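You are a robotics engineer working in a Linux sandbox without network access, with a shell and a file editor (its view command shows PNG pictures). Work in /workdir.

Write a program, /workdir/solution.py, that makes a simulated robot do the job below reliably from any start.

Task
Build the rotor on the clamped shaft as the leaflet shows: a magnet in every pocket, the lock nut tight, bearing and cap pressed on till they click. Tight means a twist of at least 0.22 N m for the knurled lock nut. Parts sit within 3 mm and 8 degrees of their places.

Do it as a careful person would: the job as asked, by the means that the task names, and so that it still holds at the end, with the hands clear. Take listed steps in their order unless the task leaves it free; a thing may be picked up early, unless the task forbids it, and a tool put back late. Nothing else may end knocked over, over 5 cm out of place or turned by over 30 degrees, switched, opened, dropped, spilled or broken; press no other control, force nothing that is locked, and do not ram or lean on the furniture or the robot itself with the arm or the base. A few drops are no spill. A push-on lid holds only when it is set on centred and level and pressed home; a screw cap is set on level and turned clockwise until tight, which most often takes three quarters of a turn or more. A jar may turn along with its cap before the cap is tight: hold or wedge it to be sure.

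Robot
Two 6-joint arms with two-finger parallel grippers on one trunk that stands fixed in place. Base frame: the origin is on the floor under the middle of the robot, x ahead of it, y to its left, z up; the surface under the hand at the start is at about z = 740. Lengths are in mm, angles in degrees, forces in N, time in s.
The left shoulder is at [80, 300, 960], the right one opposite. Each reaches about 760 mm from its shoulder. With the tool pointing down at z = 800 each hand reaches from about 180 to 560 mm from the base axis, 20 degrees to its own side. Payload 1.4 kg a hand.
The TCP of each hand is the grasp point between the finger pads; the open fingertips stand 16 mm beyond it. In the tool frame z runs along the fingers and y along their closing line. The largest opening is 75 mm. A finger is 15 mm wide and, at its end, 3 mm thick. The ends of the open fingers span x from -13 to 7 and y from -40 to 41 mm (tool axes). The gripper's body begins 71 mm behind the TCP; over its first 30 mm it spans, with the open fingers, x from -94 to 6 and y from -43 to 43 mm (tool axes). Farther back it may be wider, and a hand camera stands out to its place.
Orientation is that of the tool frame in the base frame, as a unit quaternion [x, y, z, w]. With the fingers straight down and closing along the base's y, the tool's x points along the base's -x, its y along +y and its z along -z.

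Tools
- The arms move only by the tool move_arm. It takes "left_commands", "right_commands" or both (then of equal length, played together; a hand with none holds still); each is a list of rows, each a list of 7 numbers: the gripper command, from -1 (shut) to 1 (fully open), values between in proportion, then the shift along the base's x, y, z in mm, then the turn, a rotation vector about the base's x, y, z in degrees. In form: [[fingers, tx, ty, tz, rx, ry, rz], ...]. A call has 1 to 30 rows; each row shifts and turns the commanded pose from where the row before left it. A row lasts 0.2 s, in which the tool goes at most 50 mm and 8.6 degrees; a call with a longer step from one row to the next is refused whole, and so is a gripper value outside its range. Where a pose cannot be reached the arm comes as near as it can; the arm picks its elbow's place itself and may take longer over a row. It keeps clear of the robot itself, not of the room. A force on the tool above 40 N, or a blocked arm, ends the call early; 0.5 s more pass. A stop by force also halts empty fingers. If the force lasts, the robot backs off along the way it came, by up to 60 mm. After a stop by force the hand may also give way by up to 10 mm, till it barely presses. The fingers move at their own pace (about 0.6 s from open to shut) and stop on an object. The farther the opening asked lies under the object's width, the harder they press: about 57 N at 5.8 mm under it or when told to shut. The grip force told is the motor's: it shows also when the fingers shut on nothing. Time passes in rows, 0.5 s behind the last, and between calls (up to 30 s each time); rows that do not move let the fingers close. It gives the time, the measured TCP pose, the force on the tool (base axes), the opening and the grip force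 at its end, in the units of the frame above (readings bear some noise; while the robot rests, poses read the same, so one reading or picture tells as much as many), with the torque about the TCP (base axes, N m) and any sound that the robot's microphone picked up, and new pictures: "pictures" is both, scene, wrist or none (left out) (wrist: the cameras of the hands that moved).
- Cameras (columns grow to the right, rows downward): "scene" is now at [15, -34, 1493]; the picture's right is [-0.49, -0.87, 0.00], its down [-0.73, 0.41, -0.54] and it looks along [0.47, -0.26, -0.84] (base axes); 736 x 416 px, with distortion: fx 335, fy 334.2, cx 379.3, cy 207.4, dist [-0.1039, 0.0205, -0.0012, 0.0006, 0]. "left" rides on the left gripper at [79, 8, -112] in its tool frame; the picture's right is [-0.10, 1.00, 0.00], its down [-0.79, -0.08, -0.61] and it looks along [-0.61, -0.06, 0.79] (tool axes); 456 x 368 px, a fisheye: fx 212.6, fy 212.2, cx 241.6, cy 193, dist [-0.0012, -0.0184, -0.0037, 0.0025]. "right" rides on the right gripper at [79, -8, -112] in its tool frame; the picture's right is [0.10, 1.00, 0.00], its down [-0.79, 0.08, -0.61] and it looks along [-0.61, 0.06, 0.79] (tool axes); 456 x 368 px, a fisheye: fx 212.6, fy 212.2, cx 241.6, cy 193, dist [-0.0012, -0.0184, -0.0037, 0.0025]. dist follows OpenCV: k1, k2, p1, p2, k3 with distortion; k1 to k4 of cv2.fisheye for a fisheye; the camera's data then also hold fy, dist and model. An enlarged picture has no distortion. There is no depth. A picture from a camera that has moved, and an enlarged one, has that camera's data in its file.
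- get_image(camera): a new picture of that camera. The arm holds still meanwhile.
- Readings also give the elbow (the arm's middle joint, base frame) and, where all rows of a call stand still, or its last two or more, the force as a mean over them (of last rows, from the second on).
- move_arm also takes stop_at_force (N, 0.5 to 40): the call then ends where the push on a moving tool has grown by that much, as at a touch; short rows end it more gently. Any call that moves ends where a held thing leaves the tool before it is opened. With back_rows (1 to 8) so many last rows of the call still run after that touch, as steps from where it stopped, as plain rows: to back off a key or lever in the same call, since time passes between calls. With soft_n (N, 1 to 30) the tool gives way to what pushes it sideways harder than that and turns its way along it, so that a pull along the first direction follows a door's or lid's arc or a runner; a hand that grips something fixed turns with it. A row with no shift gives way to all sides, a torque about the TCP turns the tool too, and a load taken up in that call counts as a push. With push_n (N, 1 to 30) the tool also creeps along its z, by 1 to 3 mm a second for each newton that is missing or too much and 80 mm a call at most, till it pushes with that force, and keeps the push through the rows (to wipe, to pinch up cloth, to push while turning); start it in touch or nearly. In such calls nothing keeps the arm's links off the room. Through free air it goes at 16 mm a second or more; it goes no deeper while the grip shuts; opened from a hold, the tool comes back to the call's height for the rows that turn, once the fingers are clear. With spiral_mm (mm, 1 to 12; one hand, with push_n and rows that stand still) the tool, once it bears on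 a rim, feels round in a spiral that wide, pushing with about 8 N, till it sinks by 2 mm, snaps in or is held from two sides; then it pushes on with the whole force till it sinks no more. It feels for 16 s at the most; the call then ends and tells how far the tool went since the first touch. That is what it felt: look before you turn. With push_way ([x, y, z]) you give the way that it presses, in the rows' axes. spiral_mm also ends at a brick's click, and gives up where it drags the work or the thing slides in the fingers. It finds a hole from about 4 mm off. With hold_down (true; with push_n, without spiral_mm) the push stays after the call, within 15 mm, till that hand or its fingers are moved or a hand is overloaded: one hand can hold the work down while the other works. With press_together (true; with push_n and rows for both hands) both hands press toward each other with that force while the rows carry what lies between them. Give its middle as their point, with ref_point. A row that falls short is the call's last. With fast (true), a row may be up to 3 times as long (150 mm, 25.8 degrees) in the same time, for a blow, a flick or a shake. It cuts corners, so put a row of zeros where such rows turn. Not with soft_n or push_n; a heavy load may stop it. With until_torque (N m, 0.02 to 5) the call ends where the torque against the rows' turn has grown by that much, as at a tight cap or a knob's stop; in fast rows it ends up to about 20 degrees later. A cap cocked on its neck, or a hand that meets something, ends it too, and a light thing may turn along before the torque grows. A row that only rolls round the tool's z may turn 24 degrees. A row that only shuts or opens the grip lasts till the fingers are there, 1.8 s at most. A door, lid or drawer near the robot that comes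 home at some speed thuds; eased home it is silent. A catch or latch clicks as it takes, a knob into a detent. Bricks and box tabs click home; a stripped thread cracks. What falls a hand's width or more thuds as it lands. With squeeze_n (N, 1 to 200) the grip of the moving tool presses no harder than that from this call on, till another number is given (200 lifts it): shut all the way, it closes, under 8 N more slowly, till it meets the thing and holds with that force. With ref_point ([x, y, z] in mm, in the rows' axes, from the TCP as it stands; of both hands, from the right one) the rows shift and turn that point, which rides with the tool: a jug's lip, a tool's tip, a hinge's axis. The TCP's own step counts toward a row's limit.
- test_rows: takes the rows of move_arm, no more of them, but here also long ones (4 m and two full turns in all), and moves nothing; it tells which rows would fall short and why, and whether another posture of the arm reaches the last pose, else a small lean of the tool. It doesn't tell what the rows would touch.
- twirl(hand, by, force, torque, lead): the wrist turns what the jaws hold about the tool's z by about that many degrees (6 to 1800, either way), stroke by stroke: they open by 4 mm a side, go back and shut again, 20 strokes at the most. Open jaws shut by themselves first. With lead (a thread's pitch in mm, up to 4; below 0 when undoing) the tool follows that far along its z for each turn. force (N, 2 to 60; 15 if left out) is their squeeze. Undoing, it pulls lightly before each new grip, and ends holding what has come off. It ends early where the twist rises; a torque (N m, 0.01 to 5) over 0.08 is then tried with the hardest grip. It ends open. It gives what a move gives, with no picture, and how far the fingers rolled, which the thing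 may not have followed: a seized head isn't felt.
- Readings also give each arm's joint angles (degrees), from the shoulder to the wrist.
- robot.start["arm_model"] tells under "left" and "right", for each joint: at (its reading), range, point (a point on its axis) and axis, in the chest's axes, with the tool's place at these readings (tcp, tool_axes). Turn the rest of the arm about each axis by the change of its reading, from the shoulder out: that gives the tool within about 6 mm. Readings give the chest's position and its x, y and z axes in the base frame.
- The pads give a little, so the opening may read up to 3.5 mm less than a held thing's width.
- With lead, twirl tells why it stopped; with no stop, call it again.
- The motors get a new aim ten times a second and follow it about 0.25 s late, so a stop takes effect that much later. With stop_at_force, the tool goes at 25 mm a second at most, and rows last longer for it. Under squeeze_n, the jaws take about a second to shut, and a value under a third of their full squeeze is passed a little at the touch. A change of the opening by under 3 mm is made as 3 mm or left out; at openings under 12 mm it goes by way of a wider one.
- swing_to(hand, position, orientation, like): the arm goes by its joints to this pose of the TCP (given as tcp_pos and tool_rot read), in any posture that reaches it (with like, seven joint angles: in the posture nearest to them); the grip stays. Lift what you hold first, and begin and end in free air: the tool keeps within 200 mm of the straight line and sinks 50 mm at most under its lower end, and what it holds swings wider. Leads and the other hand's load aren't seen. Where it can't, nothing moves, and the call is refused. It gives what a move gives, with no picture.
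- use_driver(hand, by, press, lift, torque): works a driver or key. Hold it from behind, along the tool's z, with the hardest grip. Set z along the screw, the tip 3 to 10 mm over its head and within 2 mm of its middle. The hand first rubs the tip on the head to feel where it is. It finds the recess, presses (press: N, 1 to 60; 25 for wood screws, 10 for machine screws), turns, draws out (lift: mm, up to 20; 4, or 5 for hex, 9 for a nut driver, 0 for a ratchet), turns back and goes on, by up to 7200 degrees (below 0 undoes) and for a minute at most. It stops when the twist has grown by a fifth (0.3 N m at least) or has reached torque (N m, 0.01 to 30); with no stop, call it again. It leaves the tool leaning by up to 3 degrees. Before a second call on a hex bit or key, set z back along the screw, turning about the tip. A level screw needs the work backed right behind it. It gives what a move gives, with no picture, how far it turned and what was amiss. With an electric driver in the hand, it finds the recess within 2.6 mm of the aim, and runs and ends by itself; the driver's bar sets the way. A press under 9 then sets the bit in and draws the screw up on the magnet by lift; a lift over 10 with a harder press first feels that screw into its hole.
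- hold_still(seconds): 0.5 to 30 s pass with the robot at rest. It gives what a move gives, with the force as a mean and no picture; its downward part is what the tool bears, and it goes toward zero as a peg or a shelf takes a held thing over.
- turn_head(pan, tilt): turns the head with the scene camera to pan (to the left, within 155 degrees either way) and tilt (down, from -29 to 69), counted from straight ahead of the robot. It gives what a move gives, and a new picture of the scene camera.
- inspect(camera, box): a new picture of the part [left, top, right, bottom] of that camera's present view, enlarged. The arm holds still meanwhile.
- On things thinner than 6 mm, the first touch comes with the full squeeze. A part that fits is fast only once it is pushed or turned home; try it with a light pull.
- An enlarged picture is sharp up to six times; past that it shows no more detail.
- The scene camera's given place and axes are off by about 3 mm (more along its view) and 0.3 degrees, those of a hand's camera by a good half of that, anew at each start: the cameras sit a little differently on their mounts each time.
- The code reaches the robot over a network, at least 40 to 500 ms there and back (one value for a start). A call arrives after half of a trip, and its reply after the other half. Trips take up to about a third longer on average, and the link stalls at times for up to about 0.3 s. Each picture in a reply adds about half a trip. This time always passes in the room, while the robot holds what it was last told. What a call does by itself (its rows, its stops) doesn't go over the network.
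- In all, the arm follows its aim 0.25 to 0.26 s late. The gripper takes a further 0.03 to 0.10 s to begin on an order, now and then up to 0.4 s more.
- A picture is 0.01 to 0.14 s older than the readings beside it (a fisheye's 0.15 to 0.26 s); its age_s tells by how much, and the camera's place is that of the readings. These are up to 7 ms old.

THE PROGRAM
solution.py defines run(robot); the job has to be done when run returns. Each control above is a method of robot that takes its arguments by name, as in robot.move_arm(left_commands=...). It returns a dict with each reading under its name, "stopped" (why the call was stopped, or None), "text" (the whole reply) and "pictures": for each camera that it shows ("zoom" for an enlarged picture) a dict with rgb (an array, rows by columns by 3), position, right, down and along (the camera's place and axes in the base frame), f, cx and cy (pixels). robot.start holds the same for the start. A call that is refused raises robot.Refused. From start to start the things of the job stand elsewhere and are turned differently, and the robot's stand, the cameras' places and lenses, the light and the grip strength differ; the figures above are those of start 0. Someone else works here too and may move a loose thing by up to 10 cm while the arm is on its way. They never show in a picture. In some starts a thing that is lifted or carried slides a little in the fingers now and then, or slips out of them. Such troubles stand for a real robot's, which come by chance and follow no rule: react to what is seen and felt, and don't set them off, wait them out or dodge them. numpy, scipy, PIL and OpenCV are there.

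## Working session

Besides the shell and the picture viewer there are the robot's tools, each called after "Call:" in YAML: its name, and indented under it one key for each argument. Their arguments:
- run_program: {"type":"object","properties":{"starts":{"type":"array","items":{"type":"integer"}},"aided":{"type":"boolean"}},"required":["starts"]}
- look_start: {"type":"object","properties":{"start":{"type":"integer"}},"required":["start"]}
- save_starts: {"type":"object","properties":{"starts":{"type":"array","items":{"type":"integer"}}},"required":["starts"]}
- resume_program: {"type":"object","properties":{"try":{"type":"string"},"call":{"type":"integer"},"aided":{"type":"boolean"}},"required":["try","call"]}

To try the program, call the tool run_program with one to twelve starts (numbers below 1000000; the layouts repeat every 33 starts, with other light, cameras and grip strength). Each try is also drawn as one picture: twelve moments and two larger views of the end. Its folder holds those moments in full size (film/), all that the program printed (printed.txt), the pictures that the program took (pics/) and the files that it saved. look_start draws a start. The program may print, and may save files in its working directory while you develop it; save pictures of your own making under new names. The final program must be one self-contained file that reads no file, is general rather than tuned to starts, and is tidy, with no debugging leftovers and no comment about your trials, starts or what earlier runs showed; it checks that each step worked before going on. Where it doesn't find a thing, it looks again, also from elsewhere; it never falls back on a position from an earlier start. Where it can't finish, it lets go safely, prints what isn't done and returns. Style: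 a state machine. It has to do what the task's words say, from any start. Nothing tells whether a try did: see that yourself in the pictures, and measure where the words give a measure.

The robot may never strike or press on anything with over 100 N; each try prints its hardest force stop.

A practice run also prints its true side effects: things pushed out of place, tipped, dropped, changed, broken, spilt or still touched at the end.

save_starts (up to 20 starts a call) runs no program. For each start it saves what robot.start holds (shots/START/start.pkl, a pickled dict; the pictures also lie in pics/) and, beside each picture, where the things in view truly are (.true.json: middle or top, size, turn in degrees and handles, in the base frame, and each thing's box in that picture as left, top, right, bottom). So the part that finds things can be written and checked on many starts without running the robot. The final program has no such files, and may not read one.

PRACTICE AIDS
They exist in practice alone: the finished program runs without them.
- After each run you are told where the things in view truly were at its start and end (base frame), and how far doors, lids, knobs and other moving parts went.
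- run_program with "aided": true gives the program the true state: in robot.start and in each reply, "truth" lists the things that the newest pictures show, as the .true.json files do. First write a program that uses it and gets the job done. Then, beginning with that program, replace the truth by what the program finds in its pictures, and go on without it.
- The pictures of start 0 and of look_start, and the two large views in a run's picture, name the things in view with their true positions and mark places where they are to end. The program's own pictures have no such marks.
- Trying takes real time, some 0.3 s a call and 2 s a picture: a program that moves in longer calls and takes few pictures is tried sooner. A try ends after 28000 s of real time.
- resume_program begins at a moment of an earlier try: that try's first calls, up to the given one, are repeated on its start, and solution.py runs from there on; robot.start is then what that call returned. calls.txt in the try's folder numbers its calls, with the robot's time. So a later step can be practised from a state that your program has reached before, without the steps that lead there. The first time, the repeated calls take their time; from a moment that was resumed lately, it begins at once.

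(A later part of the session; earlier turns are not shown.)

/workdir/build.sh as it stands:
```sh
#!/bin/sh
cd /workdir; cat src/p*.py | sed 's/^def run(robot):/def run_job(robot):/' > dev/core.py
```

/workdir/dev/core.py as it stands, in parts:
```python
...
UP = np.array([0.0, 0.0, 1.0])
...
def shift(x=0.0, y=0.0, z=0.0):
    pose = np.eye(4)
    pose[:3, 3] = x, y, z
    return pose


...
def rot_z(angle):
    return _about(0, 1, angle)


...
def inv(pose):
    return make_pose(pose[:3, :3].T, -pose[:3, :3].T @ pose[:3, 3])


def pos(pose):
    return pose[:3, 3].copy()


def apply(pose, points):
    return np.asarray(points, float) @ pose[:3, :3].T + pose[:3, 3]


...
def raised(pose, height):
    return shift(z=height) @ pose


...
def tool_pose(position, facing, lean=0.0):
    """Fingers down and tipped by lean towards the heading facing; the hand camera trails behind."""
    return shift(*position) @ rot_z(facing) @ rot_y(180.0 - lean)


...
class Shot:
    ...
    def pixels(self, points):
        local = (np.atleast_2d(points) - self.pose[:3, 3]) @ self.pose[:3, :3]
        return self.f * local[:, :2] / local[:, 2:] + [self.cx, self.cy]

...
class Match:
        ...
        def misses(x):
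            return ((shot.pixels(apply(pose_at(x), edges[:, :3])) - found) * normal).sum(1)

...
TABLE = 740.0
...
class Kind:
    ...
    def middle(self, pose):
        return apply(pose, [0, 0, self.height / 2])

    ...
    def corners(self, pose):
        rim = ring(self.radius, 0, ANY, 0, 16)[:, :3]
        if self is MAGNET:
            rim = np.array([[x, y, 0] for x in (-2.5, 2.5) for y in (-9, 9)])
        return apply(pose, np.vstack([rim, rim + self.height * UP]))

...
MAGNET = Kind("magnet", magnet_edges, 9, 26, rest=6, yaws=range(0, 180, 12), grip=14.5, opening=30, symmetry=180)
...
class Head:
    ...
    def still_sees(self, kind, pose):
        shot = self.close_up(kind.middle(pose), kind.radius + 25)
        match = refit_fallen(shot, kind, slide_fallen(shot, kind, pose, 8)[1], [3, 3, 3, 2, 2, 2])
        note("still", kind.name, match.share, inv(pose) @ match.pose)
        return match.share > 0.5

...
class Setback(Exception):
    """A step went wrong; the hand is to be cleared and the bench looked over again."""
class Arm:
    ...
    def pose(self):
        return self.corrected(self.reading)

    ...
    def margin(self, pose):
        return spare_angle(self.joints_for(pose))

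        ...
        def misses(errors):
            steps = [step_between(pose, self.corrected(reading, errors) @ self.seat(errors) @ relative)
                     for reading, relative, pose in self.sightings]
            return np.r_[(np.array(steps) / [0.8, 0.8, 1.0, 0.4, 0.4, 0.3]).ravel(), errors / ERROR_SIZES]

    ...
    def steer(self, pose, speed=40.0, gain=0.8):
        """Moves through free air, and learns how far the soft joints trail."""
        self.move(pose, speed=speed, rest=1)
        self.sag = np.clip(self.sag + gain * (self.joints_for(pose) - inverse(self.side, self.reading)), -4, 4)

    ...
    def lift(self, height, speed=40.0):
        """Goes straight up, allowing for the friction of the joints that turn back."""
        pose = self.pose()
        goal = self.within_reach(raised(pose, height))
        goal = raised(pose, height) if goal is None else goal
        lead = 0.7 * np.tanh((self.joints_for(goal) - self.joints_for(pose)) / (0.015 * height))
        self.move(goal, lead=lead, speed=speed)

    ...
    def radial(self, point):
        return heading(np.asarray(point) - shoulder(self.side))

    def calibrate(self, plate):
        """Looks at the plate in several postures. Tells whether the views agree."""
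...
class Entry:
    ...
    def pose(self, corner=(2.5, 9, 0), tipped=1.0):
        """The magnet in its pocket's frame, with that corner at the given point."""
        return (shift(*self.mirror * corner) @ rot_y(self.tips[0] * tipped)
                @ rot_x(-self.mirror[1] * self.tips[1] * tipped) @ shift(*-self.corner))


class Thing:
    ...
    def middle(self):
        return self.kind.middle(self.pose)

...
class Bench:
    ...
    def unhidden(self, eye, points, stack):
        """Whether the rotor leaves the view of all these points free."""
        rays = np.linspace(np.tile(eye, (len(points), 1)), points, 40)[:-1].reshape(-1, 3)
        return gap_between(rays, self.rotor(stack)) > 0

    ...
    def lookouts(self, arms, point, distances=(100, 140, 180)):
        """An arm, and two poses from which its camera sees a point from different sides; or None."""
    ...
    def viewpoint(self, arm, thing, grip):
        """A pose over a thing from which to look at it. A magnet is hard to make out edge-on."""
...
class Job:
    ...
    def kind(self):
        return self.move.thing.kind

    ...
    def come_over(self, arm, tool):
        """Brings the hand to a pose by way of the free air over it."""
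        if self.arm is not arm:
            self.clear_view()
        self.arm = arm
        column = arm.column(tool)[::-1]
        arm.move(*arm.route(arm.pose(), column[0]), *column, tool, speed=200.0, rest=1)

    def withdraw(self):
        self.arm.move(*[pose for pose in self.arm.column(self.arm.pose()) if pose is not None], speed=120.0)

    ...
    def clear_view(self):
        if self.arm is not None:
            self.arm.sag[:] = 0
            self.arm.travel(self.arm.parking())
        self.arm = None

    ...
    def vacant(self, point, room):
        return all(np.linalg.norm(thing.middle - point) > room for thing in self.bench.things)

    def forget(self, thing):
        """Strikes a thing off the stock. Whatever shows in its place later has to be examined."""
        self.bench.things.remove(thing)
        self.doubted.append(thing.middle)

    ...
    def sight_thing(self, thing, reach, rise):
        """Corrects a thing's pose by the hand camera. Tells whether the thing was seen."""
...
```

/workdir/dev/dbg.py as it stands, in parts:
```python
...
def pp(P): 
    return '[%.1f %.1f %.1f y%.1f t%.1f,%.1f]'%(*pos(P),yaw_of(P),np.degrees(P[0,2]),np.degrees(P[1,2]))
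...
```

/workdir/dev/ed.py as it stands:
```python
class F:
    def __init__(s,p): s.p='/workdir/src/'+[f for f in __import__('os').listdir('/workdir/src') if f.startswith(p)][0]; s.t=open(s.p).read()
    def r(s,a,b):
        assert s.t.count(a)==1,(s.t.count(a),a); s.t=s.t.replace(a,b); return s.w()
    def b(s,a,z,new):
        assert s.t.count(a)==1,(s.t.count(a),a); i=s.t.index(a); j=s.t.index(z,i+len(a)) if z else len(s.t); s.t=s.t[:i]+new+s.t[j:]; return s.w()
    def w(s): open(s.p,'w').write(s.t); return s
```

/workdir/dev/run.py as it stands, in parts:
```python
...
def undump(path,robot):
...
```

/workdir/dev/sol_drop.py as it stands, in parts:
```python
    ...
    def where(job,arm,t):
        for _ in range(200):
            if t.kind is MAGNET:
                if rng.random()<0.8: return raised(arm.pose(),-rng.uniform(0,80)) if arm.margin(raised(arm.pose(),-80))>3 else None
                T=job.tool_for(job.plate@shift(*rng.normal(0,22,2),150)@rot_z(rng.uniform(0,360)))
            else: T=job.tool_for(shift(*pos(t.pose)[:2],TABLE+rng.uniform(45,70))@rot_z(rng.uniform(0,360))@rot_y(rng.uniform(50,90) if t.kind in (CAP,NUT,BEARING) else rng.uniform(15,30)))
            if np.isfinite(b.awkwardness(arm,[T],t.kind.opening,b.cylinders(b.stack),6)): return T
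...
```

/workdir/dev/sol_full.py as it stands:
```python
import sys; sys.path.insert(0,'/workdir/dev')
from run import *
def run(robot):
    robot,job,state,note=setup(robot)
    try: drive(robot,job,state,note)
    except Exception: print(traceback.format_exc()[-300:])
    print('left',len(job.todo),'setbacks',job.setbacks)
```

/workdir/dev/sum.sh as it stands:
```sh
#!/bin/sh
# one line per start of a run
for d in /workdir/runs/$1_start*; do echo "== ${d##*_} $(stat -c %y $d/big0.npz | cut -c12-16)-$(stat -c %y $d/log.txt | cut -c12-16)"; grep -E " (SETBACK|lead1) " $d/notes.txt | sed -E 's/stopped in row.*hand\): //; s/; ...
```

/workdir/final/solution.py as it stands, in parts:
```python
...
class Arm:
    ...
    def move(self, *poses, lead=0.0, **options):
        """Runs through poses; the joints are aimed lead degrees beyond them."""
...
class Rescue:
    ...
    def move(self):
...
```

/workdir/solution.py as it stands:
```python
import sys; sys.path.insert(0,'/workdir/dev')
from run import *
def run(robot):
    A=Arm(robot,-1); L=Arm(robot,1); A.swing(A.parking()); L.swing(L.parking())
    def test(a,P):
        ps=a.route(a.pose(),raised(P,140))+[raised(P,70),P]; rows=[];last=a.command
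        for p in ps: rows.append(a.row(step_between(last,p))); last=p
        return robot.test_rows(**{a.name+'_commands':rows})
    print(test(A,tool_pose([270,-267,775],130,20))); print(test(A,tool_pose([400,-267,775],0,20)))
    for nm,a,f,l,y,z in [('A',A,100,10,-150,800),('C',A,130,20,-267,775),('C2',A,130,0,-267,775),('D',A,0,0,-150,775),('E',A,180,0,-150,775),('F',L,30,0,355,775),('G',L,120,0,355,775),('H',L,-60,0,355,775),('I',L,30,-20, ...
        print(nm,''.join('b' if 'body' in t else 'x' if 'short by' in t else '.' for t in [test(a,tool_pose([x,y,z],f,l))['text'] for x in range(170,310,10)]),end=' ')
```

```bash
cd /workdir/dev; python3 - <<'E'
from ed import *
f=F('p7')
f.r('''        """Corrects a thing's pose by the hand camera. Tells whether the thing was seen."""''','''        """Corrects a thing's pose by the hand camera. Under the least share of its edges, it is taken to be gone."""''')
f.r("def sight_thing(self, thing, reach, rise):","def sight_thing(self, thing, reach, rise, least):")
f.r('''        seen = match.share > (0.45 if thing.fallen else 0.55)
        if seen:
            thing.pose = match.pose
        return seen
''','''        if match.share < least:
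            self.forget(thing)
            raise Setback("the %s is not where it was" % kind.name)
        if match.share > (0.4 if thing.fallen else 0.55):
            thing.pose = match.pose
''')
f.r('''        arm.sag[:] = 0
        self.come_over(arm, self.bench.viewpoint(arm, thing, grip))
        if not self.sight_thing(thing, 18, 3.0):
            self.forget(thing)
            raise Setback("the %s is not where it was" % kind.name)
''','''        arm.sag[:] = 0
        self.bench.misses.append(thing.pose @ grip)
        self.come_over(arm, self.bench.viewpoint(arm, thing, grip))
        self.sight_thing(thing, 18 + 2 * self.setbacks, 3.0, 0.35 if thing.fallen else 0.55)
''')
f.r('''        self.bench.misses.append(thing.pose @ grip)
        if thing.fallen:
            self.withdraw()''','''        if thing.fallen:
            self.withdraw()''')
f.r("self.sight_thing(thing, 5, 1.5)","self.sight_thing(thing, 5, 1.5, 0.25)")
f.r('''        self.bench.things = [thing for thing in self.bench.things if (thing.kind is not MAGNET or thing.examined)
                             and self.head.still_sees(thing.kind, thing.pose)]
''','''        bench, eye = self.bench, pos(self.head.view.pose)
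        bench.things = [thing for thing in bench.things if (thing.kind is not MAGNET or thing.examined) and (
            not bench.unhidden(eye, thing.kind.corners(thing.pose), bench.stack)
            or self.head.still_sees(thing.kind, thing.pose))]
''')
f.r('''        if not moves:
            raise Setback("no %s is''','''        if not moves:
            for thing in [thing for thing in self.bench.things if thing.fallen]:
                self.forget(thing)
            raise Setback("no %s is''')
f.b('''        middle, top = kind.middle(pose), self.bench.stack''','''    def admit''','''        middle, top = kind.middle(pose), self.bench.stack if kind is MAGNET else self.todo[0].stack
        x, y, _ = apply(inv(self.plate), middle)
        floor = top if np.hypot(x, y) < 24 else 9 * (abs(x) < 45 and abs(y) < 55)
        return (middle[2] > TABLE + floor - 2 and kind.corners(pose)[:, 2].min() > TABLE + min(floor, 9) - 9
                and self.vacant(middle, max(6.0, kind.height / 3)))

''')
f.r('''        kind, points, reach = self.leads.pop(0)
''','''        kind, points, reach = self.leads.pop(0)
        reach += 2 * min(self.setbacks, 5)
''')
f.r('''self.bench.lookouts(self.arms, np.mean(points, 0), distances), []''','''self.bench.lookouts(self.arms, np.mean(points, 0), distances, 7 * self.setbacks % 20), []''')
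f.b('''        for arm in self.arms:
            self.arm = arm
            if not arm.calibrate''','''    def lacking''','''        fit_arms = []
        for arm in self.arms:
            self.arm = arm
            fit_arms += [arm] * arm.calibrate(self.plate)
            self.clear_view()
        if not fit_arms:
            raise Setback("the hand cameras do not see the shaft's plate")
        self.arms, self.ready = fit_arms, True
        return self.hunt

''')
f.r("return self.start if self.bench is None else self.take_stock","return self.take_stock if self.ready else self.start")
f.r("self.arranged = self.looked_behind = False","self.ready = self.arranged = self.looked_behind = False")
f=F('p6')
f.r("def lookouts(self, arms, point, distances=(100, 140, 180)):","def lookouts(self, arms, point, distances=(100, 140, 180), offset=0):")
f.r("for turn in range(-100, 101, 20):","for turn in range(offset - 110, 111, 20):")
f.r("LEANS = np.arange(-10, 56, 5)","LEANS = np.r_[-30, -20, -10:56:5]")
f.r('''        trunk = np.maximum(points[:, 0] - 150, points[:, 2] - 900)
''','''        trunk = np.maximum(points[:, 0] - np.where(hand[:, 0] < 7, 186, 150), np.abs(points[:, 1]) - 450)
''')
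f=F('p5')
f.b('''        for height in heights:
            for _ in range(2):''','''    def lift(''','''        for height in heights:
            for _ in range(3):
                self.steer(raised(pose, height), speed=max(30.0, 3.0 * height))
                short = self.pose()[2, 3] - pose[2, 3] - height
                if short < (7 if height else 1.2):
                    break
            if short > 7:
                raise Setback("something is in the way of the %s hand" % self.name)

''')
f.r("for back in range(0, 200, 15)]","for back in range(0, 400, 15)]")
f.r("return good >= 4","return good >= 3")
F('p3').r("rest=17, grip=-3,","rest=17, grip=-5.5,")
F('p4').r("TRUNK_HIDES = 192.0","TRUNK_HIDES = 220.0")
E
cd ..; grep -n "stack - 6\|def inspect" src/p7*; ./build.sh; cat > /tmp/t.py <<'E'
import sys,glob; sys.path.insert(0,'/workdir/dev')
from run import *
job,_=undump('runs/055_start10/st/'+str(sorted(int(f[:-4]) for f in os.listdir('runs/055_start10/st'))[1])+'.pkl',None); v=job.head.view
print(pp(job.plate)); 
for x in range(240,180,-6): print(x,[v.rgb[int(v.pixels([x,y,750])[0][1]),int(v.pixels([x,y,750])[0][0])].tolist() for y in (250,)],end=' ')
a=job.arms[1]; m=apply(job.plate,[0,0,10])
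for turn, lean in [(0, 5), (-60, 15), (-35, 0), (0, 28), (35, 0), (70, 15)]:
    print(next((b for b in range(0,400,15) if a.margin(shift(*rot_z(a.radial(m))[:3,0]*-b)@tool_pose(m+185*UP,a.radial(m)+turn,lean)@shift(50.))>4),None),end=' ')
E
python3 /tmp/t.py
```

```text
562:        tool, facings = self.sweep(arm, DISC, self.move.place.stack - 6, (15, 25, 35, 45))Traceback (most recent call last):
  File "/tmp/t.py", line 4, in <module>
    print(pp(job.plate));
             ^^^^^^^^^
  File "/workdir/dev/core.py", line 1517, in plate
    return self.bench.plate
           ^^^^^^^^^^^^^^^^
AttributeError: 'NoneType' object has no attribute 'plate'
```

```bash
cd /workdir; sed -i 's/^print(pp(job.plate)); /plate=upright([462,330,740])/; s/job.plate/plate/' /tmp/t.py; python3 /tmp/t.py; cd dev; python3 - <<'E'
from ed import *
F('p7').r("self.move.place.stack - 6, (15","self.move.place.stack - 3.5, (15")
E
cd ..; ./build.sh; cp dev/sol_full.py solution.py
```

```text
240 [[101, 140, 142]] 234 [[104, 146, 148]] 228 [[109, 150, 152]] 222 [[108, 148, 151]] 216 [[107, 146, 148]] 210 [[102, 140, 142]] 204 [[98, 133, 137]] 198 [[94, 125, 129]] 192 [[93, 122, 126]] 186 [[93, 117, 121]] 270 255 300 150 300 270 
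```

Call:
run_program:
  starts: [10,11,12,13]

```text
start 10: the program ran to its end; ended at 1715 s after 703 calls; force stops 0; side effects: none; picture: runs/057_start10/film.png
truly, at the start (base frame, mm): balance disc middle [653.0, 262.0, 759.0], turned -44.0 degrees; rotor core middle [580.0, 215.0, 758.0], turned -132.0 degrees; magnet block middle [200.0, 355.0, 759.0], turned -66.0 degrees; magnet block middle [219.0, 313.0, 759.0], turned -66.0 degrees; magnet block middle [213.0, 462.0, 759.0], turned -66.0 degrees; magnet block middle [231.0, 420.0, 759.0], turned -66.0 degrees; balance disc middle [721.0, 196.0, 759.0], turned -44.0 degrees; rotor core middle [454.0, 120.0, 753.0], turned 85.0 degrees; magnet block middle [250.0, 378.0, 759.0], turned -66.0 degrees; magnet block middle [269.0, 336.0, 759.0], turned -66.0 degrees; magnet block middle [263.0, 484.0, 759.0], turned -66.0 degrees; magnet block middle [282.0, 442.0, 759.0], turned -66.0 degrees; magnet block middle [300.0, 400.0, 759.0], turned -66.0 degrees; magnet block middle [319.0, 358.0, 759.0], turned -66.0 degrees; knurled lock nut middle [541.0, 395.0, 746.0], turned -25.0 degrees; red-sealed bearing middle [350.0, 244.0, 744.0], turned -97.0 degrees
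truly, at the end (base frame, mm): balance disc middle [653.0, 262.0, 759.0], turned -44.0 degrees; rotor core middle [449.0, 336.0, 802.0], turned -45.0 degrees; magnet block middle [182.0, 398.0, 759.0], turned -66.0 degrees; magnet block middle [201.0, 356.0, 759.0], turned -66.0 degrees; magnet block middle [219.0, 314.0, 759.0], turned -66.0 degrees; magnet block middle [443.0, 357.0, 802.0], turned 14.0 degrees; magnet block middle [232.0, 420.0, 759.0], turned -66.0 degrees; balance disc middle [449.0, 335.0, 787.0], turned -119.0 degrees; rotor core middle [454.0, 120.0, 753.0], turned 85.0 degrees; magnet block middle [455.0, 314.0, 802.0], turned -165.0 degrees; magnet block middle [465.0, 351.0, 802.0], turned -45.0 degrees; magnet block middle [374.0, 164.0, 753.0], turned 150.0 degrees; magnet block middle [471.0, 329.0, 802.0], turned -106.0 degrees; magnet block middle [301.0, 401.0, 759.0], turned -66.0 degrees; magnet block middle [320.0, 358.0, 759.0], turned -66.0 degrees; knurled lock nut middle [541.0, 395.0, 746.0], turned -25.0 degrees
left 13 setbacks 10

start 11: the program ran to its end; ended at 1732 s after 880 calls; force stops 0; side effects: none; picture: runs/057_start11/film.png
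truly, at the start (base frame, mm): balance disc middle [515.0, -289.0, 759.0], turned -81.0 degrees; rotor core middle [537.0, -117.0, 753.0], turned 76.0 degrees; magnet block middle [245.0, 64.0, 759.0], turned -52.0 degrees; magnet block middle [273.0, 28.0, 759.0], turned -52.0 degrees; magnet block middle [302.0, -8.0, 759.0], turned -52.0 degrees; magnet block middle [330.0, -44.0, 759.0], turned -52.0 degrees; magnet block middle [288.0, 98.0, 759.0], turned -52.0 degrees; magnet block middle [316.0, 62.0, 759.0], turned -52.0 degrees; balance disc middle [530.0, -383.0, 759.0], turned -81.0 degrees; rotor core middle [534.0, -630.0, 753.0], turned 65.0 degrees; magnet block middle [345.0, 26.0, 759.0], turned -52.0 degrees; magnet block middle [373.0, -10.0, 759.0], turned -52.0 degrees; magnet block middle [331.0, 132.0, 759.0], turned -52.0 degrees; magnet block middle [359.0, 96.0, 759.0], turned -52.0 degrees; magnet block middle [388.0, 60.0, 759.0], turned -52.0 degrees; magnet block middle [416.0, 24.0, 759.0], turned -52.0 degrees
truly, at the end (base frame, mm): balance disc middle [405.0, -130.0, 786.0], turned -129.0 degrees; rotor core middle [405.0, -130.0, 828.0], turned -85.0 degrees; magnet block middle [392.0, -112.0, 802.0], turned 34.0 degrees; magnet block middle [427.0, -129.0, 802.0], turned -87.0 degrees; magnet block middle [414.0, -110.0, 802.0], turned -26.0 degrees; magnet block middle [395.0, -150.0, 802.0], turned -26.0 degrees; magnet block middle [414.0, -110.0, 827.0], turned -25.0 degrees; magnet block middle [417.0, -149.0, 827.0], turned -145.0 degrees; balance disc middle [404.0, -130.0, 843.0], turned 100.0 degrees; rotor core middle [405.0, -130.0, 802.0], turned -86.0 degrees; magnet block middle [383.0, -132.0, 827.0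], turned -85.0 degrees; magnet block middle [382.0, -132.0, 802.0], turned 94.0 degrees; magnet block middle [427.0, -128.0, 827.0], turned -85.0 degrees; magnet block middle [395.0, -150.0, 827.0], turned -25.0 degrees; magnet block middle [417.0, -149.0, 802.0], turned -146.0 degrees; magnet block middle [392.0, -112.0, 827.0], turned 34.0 degrees
left 0 setbacks 0

start 12: the program ran to its end; ended at 1920 s after 935 calls; force stops 0; side effects: none; picture: runs/057_start12/film.png
truly, at the start (base frame, mm): balance disc middle [498.0, -272.0, 759.0], turned -86.0 degrees; rotor core middle [604.0, -320.0, 753.0], turned -128.0 degrees; magnet block middle [452.0, 252.0, 759.0], turned -111.0 degrees; magnet block middle [436.0, 209.0, 759.0], turned -111.0 degrees; magnet block middle [420.0, 166.0, 759.0], turned -111.0 degrees; magnet block middle [404.0, 123.0, 759.0], turned -111.0 degrees; magnet block middle [504.0, 233.0, 759.0], turned -111.0 degrees; magnet block middle [488.0, 190.0, 759.0], turned -111.0 degrees; balance disc middle [504.0, -367.0, 759.0], turned -86.0 degrees; rotor core middle [548.0, -67.0, 753.0], turned 117.0 degrees; magnet block middle [472.0, 147.0, 759.0], turned -111.0 degrees; magnet block middle [455.0, 104.0, 759.0], turned -111.0 degrees; magnet block middle [555.0, 214.0, 759.0], turned -111.0 degrees; magnet block middle [539.0, 171.0, 759.0], turned -111.0 degrees; magnet block middle [523.0, 127.0, 759.0], turned -111.0 degrees; magnet block middle [507.0, 84.0, 759.0], turned -111.0 degrees
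truly, at the end (base frame, mm): balance disc middle [455.0, -80.0, 786.0], turned -83.0 degrees; rotor core middle [455.0, -80.0, 828.0], turned -88.0 degrees; magnet block middle [445.0, -100.0, 802.0], turned 153.0 degrees; magnet block middle [465.0, -60.0, 802.0], turned 154.0 degrees; magnet block middle [444.0, -100.0, 827.0], turned 153.0 degrees; magnet block middle [467.0, -99.0, 827.0], turned -148.0 degrees; magnet block middle [467.0, -99.0, 802.0], turned 33.0 degrees; balance disc middle [456.0, -80.0, 843.0], turned -96.0 degrees; rotor core middle [455.0, -80.0, 802.0], turned -87.0 degrees; magnet block middle [477.0, -79.0, 802.0], turned -86.0 degrees; magnet block middle [477.0, -79.0, 827.0], turned -88.0 degrees; magnet block middle [433.0, -81.0, 827.0], turned -87.0 degrees; magnet block middle [443.0, -61.0, 802.0], turned -147.0 degrees; magnet block middle [443.0, -61.0, 827.0], turned -148.0 degrees; knurled lock nut middle [455.0, -80.0, 852.0], turned 158.0 degrees; red-sealed bearing middle [455.0, -80.0, 866.0], turned -52.0 degrees
left 0 setbacks 0

start 13: the program ran to its end; ended at 1737 s after 924 calls; force stops 0; side effects: none; picture: runs/057_start13/film.png
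truly, at the start (base frame, mm): balance disc middle [510.0, -257.0, 759.0], turned -96.0 degrees; rotor core middle [512.0, -559.0, 753.0], turned 130.0 degrees; magnet block middle [345.0, 177.0, 759.0], turned -82.0 degrees; magnet block middle [351.0, 132.0, 759.0], turned -82.0 degrees; magnet block middle [357.0, 86.0, 759.0], turned -82.0 degrees; magnet block middle [363.0, 41.0, 759.0], turned -82.0 degrees; magnet block middle [399.0, 185.0, 759.0], turned -82.0 degrees; magnet block middle [406.0, 139.0, 759.0], turned -82.0 degrees; balance disc middle [500.0, -352.0, 759.0], turned -96.0 degrees; rotor core middle [612.0, -311.0, 753.0], turned -13.0 degrees; magnet block middle [412.0, 93.0, 759.0], turned -82.0 degrees; magnet block middle [418.0, 48.0, 759.0], turned -82.0 degrees; magnet block middle [454.0, 192.0, 759.0], turned -82.0 degrees; magnet block middle [460.0, 146.0, 759.0], turned -82.0 degrees; magnet block middle [466.0, 101.0, 759.0], turned -82.0 degrees; magnet block middle [472.0, 55.0, 759.0], turned -82.0 degrees
truly, at the end (base frame, mm): balance disc middle [455.0, -80.0, 786.0], turned -87.0 degrees; rotor core middle [455.0, -80.0, 802.0], turned -91.0 degrees; magnet block middle [466.0, -99.0, 827.0], turned -150.0 degrees; magnet block middle [443.0, -61.0, 827.0], turned 31.0 degrees; magnet block middle [466.0, -100.0, 802.0], turned -151.0 degrees; magnet block middle [477.0, -80.0, 802.0], turned -92.0 degrees; magnet block middle [444.0, -61.0, 802.0], turned -151.0 degrees; magnet block middle [444.0, -100.0, 827.0], turned -28.0 degrees; balance disc middle [455.0, -80.0, 843.0], turned -76.0 degrees; rotor core middle [455.0, -80.0, 828.0], turned -89.0 degrees; magnet block middle [477.0, -80.0, 827.0],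 turned -89.0 degrees; magnet block middle [467.0, -61.0, 802.0], turned -32.0 degrees; magnet block middle [432.0, -80.0, 802.0], turned -91.0 degrees; magnet block middle [433.0, -81.0, 827.0], turned -89.0 degrees; magnet block middle [444.0, -100.0, 802.0], turned -31.0 degrees; magnet block middle [465.0, -61.0, 827.0], turned -30.0 degrees
left 0 setbacks 0
```

```bash
cd /workdir; dev/sum.sh 057 2>&1 | cut -c1-220 | head -80
```

```text
== start10 21:59-22:30
58 lead1 magnet 0.67 [257 484 747 y23 t23,-51]
64 lead1 magnet 0.75 [294 395 746 y24 t2,1]
70 lead1 magnet 0.64 [277 440 748 y26 t-3,-7]
76 lead1 magnet 0.26 [632 238 756 y-152 t-26,51]
88 lead1 magnet 0.26 [438 411 734 y-140 t-14,-24]
95 lead1 magnet 0.00 None
98 the cap is not where it was
130 lead1 magnet 0.62 [262 473 733 y24 t0,-3]
137 lead1 magnet 0.25 [635 242 739 y161 t14,55]
143 lead1 magnet 0.26 [435 252 746 y117 t50,27]
150 lead1 magnet 0.28 [426 285 737 y43 t-0,2]
157 lead1 cap 0.98 [717 95 751 y0 t-2,0]
169 lead1 magnet 0.28 [438 412 734 y-126 t-15,-30]
362 no magnet is to be seen and reached
== start11 21:59-22:26
== start12 21:59-22:29
== start13 21:59-22:28
```

```bash
cd /workdir; wc -l src/*; cut -c1-200 runs/057_start10/notes.txt | sed -n 1,140p
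```

```text
   153 src/p1_geometry.py
   216 src/p2_vision.py
   332 src/p3_parts.py
   115 src/p4_head.py
   226 src/p5_arm.py
   430 src/p6_bench.py
   788 src/p7_job.py
  2260 total
0 == start 19
15 plate 0.92
16 stock core 0.86 1.00 [581.8 213.1 740.3 y137.9 t-0.3,0.0]
17 stock core 0.83 1.00 [452.2 116.9 739.9 y-4.7 t0.1,0.2]
18 stock disc 0.71 0.78 [650.0 258.5 757.1 y-0.0 t-0.5,-0.2]
19 stock disc 0.66 0.76 [718.9 193.1 757.1 y-0.0 t-0.5,-0.1]
20 stock bearing 0.70 0.84 [347.9 240.3 740.0 y-0.0 t-0.0,-0.0]
21 stock cap 0.87 1.00 [720.3 96.8 740.0 y0.0 t-0.1,0.1]
22 stock nut 0.56 0.80 [537.8 390.5 739.9 y-0.0 t0.3,0.4]
24 magnets 9 [239.1 397.0 740.0 y24.2 t-0.0,0.0]
52 == hunt 19
52 leads [('magnet', [264.0, 487.0, 748.0]), ('magnet', [302.0, 403.0, 748.0]), ('magnet', [283.0, 445.0, 748.0]), ('magnet', [628.0, 240.0, 748.0])]
52 == follow_lead 19
58 lead0 magnet 0.67 [257.9 484.6 747.0 y23.8 t23.8,-51.7]
58 lead1 magnet 0.67 [257.9 484.6 747.0 y23.8 t23.8,-51.7]
58 == follow_lead 19
64 lead0 magnet 0.75 [294.5 395.6 746.2 y24.3 t2.9,1.0]
64 lead1 magnet 0.75 [294.5 395.6 746.2 y24.3 t2.9,1.0]
64 == follow_lead 19
70 lead0 magnet 0.64 [277.9 440.5 748.4 y26.0 t-3.4,-7.7]
70 lead1 magnet 0.64 [277.9 440.5 748.4 y26.0 t-3.4,-7.7]
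70 == follow_lead 19
76 lead0 magnet 0.26 [632.8 238.7 756.0 y-152.8 t-26.1,51.0]
76 lead1 magnet 0.26 [632.8 238.7 756.0 y-152.8 t-26.1,51.0]
76 == follow_lead 19
76 == look_behind 19
82 behind
82 behind
82 == follow_lead 19
88 lead0 magnet 0.26 [438.3 411.1 734.2 y-140.2 t-14.3,-24.2]
88 lead1 magnet 0.26 [438.3 411.1 734.2 y-140.2 t-14.3,-24.2]
88 == follow_lead 19
95 lead0 magnet 0.00 None
95 lead1 magnet 0.00 None
95 == follow_lead 19
95 == end_hunt 19
95 == follow_lead 19
95 == end_hunt 19
95 == choose 19
95 plan cap 11.31 left [-7.5 1.3 19.6 y170.0 t43.2,-7.6] [720.3 96.8 740.0 y0.0 t-0.1,0.1] None True
95 == approach 19
98 see cap 0.48 [24.9 -9.8 2.3 y0.0 t-6.3,-0.6]
98 SETBACK the cap is not where it was
98 == recover 19
104 == take_stock 19
113 overview
114 still core 1.00 [1.0 2.1 2.6 y-0.0 t0.0,-0.2]
115 still core 1.00 [0.2 -0.0 -0.4 y-0.0 t-0.3,0.1]
116 still disc 0.87 [-1.5 -0.7 1.8 y0.0 t-0.1,0.2]
117 still disc 0.98 [-1.9 -0.8 2.1 y0.0 t-0.1,0.1]
118 still bearing 0.80 [-0.1 0.1 0.3 y-0.0 t-0.6,-0.9]
119 still magnet 0.30 [8.8 1.2 4.7 y0.0 t-3.0,1.5]
120 still magnet 0.74 [1.4 -1.9 0.3 y-0.7 t2.1,1.4]
121 still magnet 0.71 [2.6 -1.6 -0.7 y0.8 t-2.5,-0.7]
123 magnets 11 [239.1 397.1 740.0 y24.2 t-0.0,0.0]
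123 == hunt 19
123 leads [('magnet', [264.0, 487.0, 748.0]), ('magnet', [628.0, 240.0, 748.0]), ('magnet', [443.0, 261.0, 748.0]), ('magnet', [411.0, 291.0, 748.0]), ('cap', [720.0, 97.0, 748.0])]
123 == follow_lead 19
130 lead0 magnet 0.62 [262.4 473.5 733.9 y24.6 t0.9,-3.8]
130 lead1 magnet 0.62 [262.4 473.5 733.9 y24.6 t0.9,-3.8]
130 == follow_lead 19
137 lead0 magnet 0.25 [635.6 242.6 739.0 y161.3 t14.7,55.3]
137 lead1 magnet 0.25 [635.6 242.6 739.0 y161.3 t14.7,55.3]
137 == follow_lead 19
143 lead0 magnet 0.26 [435.3 252.7 746.8 y117.9 t50.2,27.5]
143 lead1 magnet 0.26 [435.3 252.7 746.8 y117.9 t50.2,27.5]
143 == follow_lead 19
150 lead0 magnet 0.28 [426.4 285.1 737.1 y43.7 t-0.5,2.7]
150 lead1 magnet 0.28 [426.4 285.1 737.1 y43.7 t-0.5,2.7]
150 == follow_lead 19
157 lead0 cap 0.98 [717.1 95.6 751.1 y0.0 t-2.0,0.9]
157 lead1 cap 0.98 [717.1 95.6 751.1 y0.0 t-2.0,0.9]
157 == follow_lead 19
157 == look_behind 19
163 behind
163 behind
163 == follow_lead 19
169 lead0 magnet 0.28 [438.4 412.1 734.4 y-126.8 t-15.9,-30.3]
169 lead1 magnet 0.28 [438.4 412.1 734.4 y-126.8 t-15.9,-30.3]
169 == follow_lead 19
169 == end_hunt 19
169 == follow_lead 19
169 == end_hunt 19
169 == choose 19
169 plan cap 14.51 left [-8.1 -1.4 18.8 y-170.0 t46.2,8.1] [716.8 95.8 751.1 y0.0 t-0.0,0.0] None True
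169 == approach 19
171 see cap 0.76 [1.6 0.4 -0.4 y0.0 t-0.3,0.2]
171 == pick 19
175 see cap 0.74 [-0.7 1.0 0.4 y0.0 t-0.2,0.2]
180 grip 14.80 [-0.4 0.1 -2.1 y0.0 t0.0,0.0] [-1.8  0.2  0.3]
182 == carry 19
183 held 0.74 [-0.4 0.2 -0.1 y-0.0 t-2.9,-0.4]
183 == put_down 19
188 down [396.2 39.4 742.7 y20.1 t-0.7,-0.1] 742.61
192 == choose 19
192 plan disc 15.42 left [-7.1 0.0 10.8 y180.0 t40.5,0.0] [718.9 193.1 757.1 y-0.0 t-0.5,-0.1] None False
192 == approach 19
195 see disc 1.00 [1.7 0.8 5.1 y0.0 t-0.2,0.3]
195 == pick 19
199 see disc 1.00 [-0.5 0.9 0.0 y0.0 t-0.2,0.1]
202 grip 56.00 [0.6 0.1 0.3 y0.0 t0.0,0.0] [-2.1 -0.1  0.4]
204 == carry 19
205 held 1.00 [-0.6 0.7 -0.8 y0.0 t0.1,-0.4]
205 carry 0.00 None 60
205 == slide_on 19
208 held 1.00 [0.1 0.1 -0.1 y-0.0 t0.0,0.0]
209 plate 0.66 [0.6 -0.6 1.1 y0.2 t-0.1,-0.0]
213 over [0.8 0.2 109.9 y-0.1 t0.1,-0.2]
214 touch 104.50 [0.5 0.9 101.3 y-0.2 t0.3,-0.3] [ 0.7  1.3 -0.4]
215 low [-0.1 -0.4 43.4 y0.0 t0.0,-0.5]
217 == check_seat 19
221 plate 0.67 [1.9 -1.1 1.4 y0.2 t-0.0,-0.0]
222 seated disc 0.72 [-0.4 -0.3 0.3 y-0.0 t-0.3,-0.8]
222 == place_done 19
223 == choose 18
223 plan core 0.14 left [2.0 1.7 27.6 y40.0 t-11.4,-9.5] [581.8 213.1 740.3 y137.9 t-0.3,0.0] None False
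223 == approach 18
225 see core 1.00 [0.3 1.9 6.8 y0.2 t0.2,-0.2]
225 == pick 18
229 see core 1.00 [-0.7 1.7 0.2 y-0.2 t-0.0,-0.0]
232 grip 57.20 [0.3 -0.5 -2.4 y0.0 t0.0,0.0] [1.5 0.3 1.2]
234 == carry 18
235 held 1.00 [-0.0 0.9 0.5 y-0.0 t0.0,-0.2]
235 carry 0.00 None 0
235 == slide_on 18
238 held 1.00 [-0.0 -0.0 -0.1 y-0.0 t-0.1,-0.0]
239 plate 0.89 [-1.8 -1.3 0.9 y0.2 t0.1,-0.0]
240 seated disc 0.57 [0.5 0.2 0.0 y-0.0 t0.0,0.0]
244 over [0.8 -0.2 108.5 y0.0 t0.2,0.1]
245 touch 104.50 [0.8 0.5 100.5 y0.0 t0.2,0.1] [ 1.   0.3 -1.5]
246 low [0.8 -0.6 48.5 y-0.0 t-0.1,0.2]
248 == check_seat 18
252 plate 0.73 [-0.5 -1.6 0.7 y0.1 t0.0,-0.0]
253 seated core 0.84 [-0.0 -0.2 0.2 y-0.0 t-0.0,-0.1]
253 == place_done 18
254 == choose 17
254 plan magnet 4.27 left [-0.0 0.0 31.0 y180.0 t0.0,0.0] [266.9 331.7 746.0 y24.1 t-0.0,0.0] 3 False
254 == approach 17
257 see magnet 0.90 [-1.8 0.5 -1.0 y0.1 t0.0,0.1]
257 == pick 17
```

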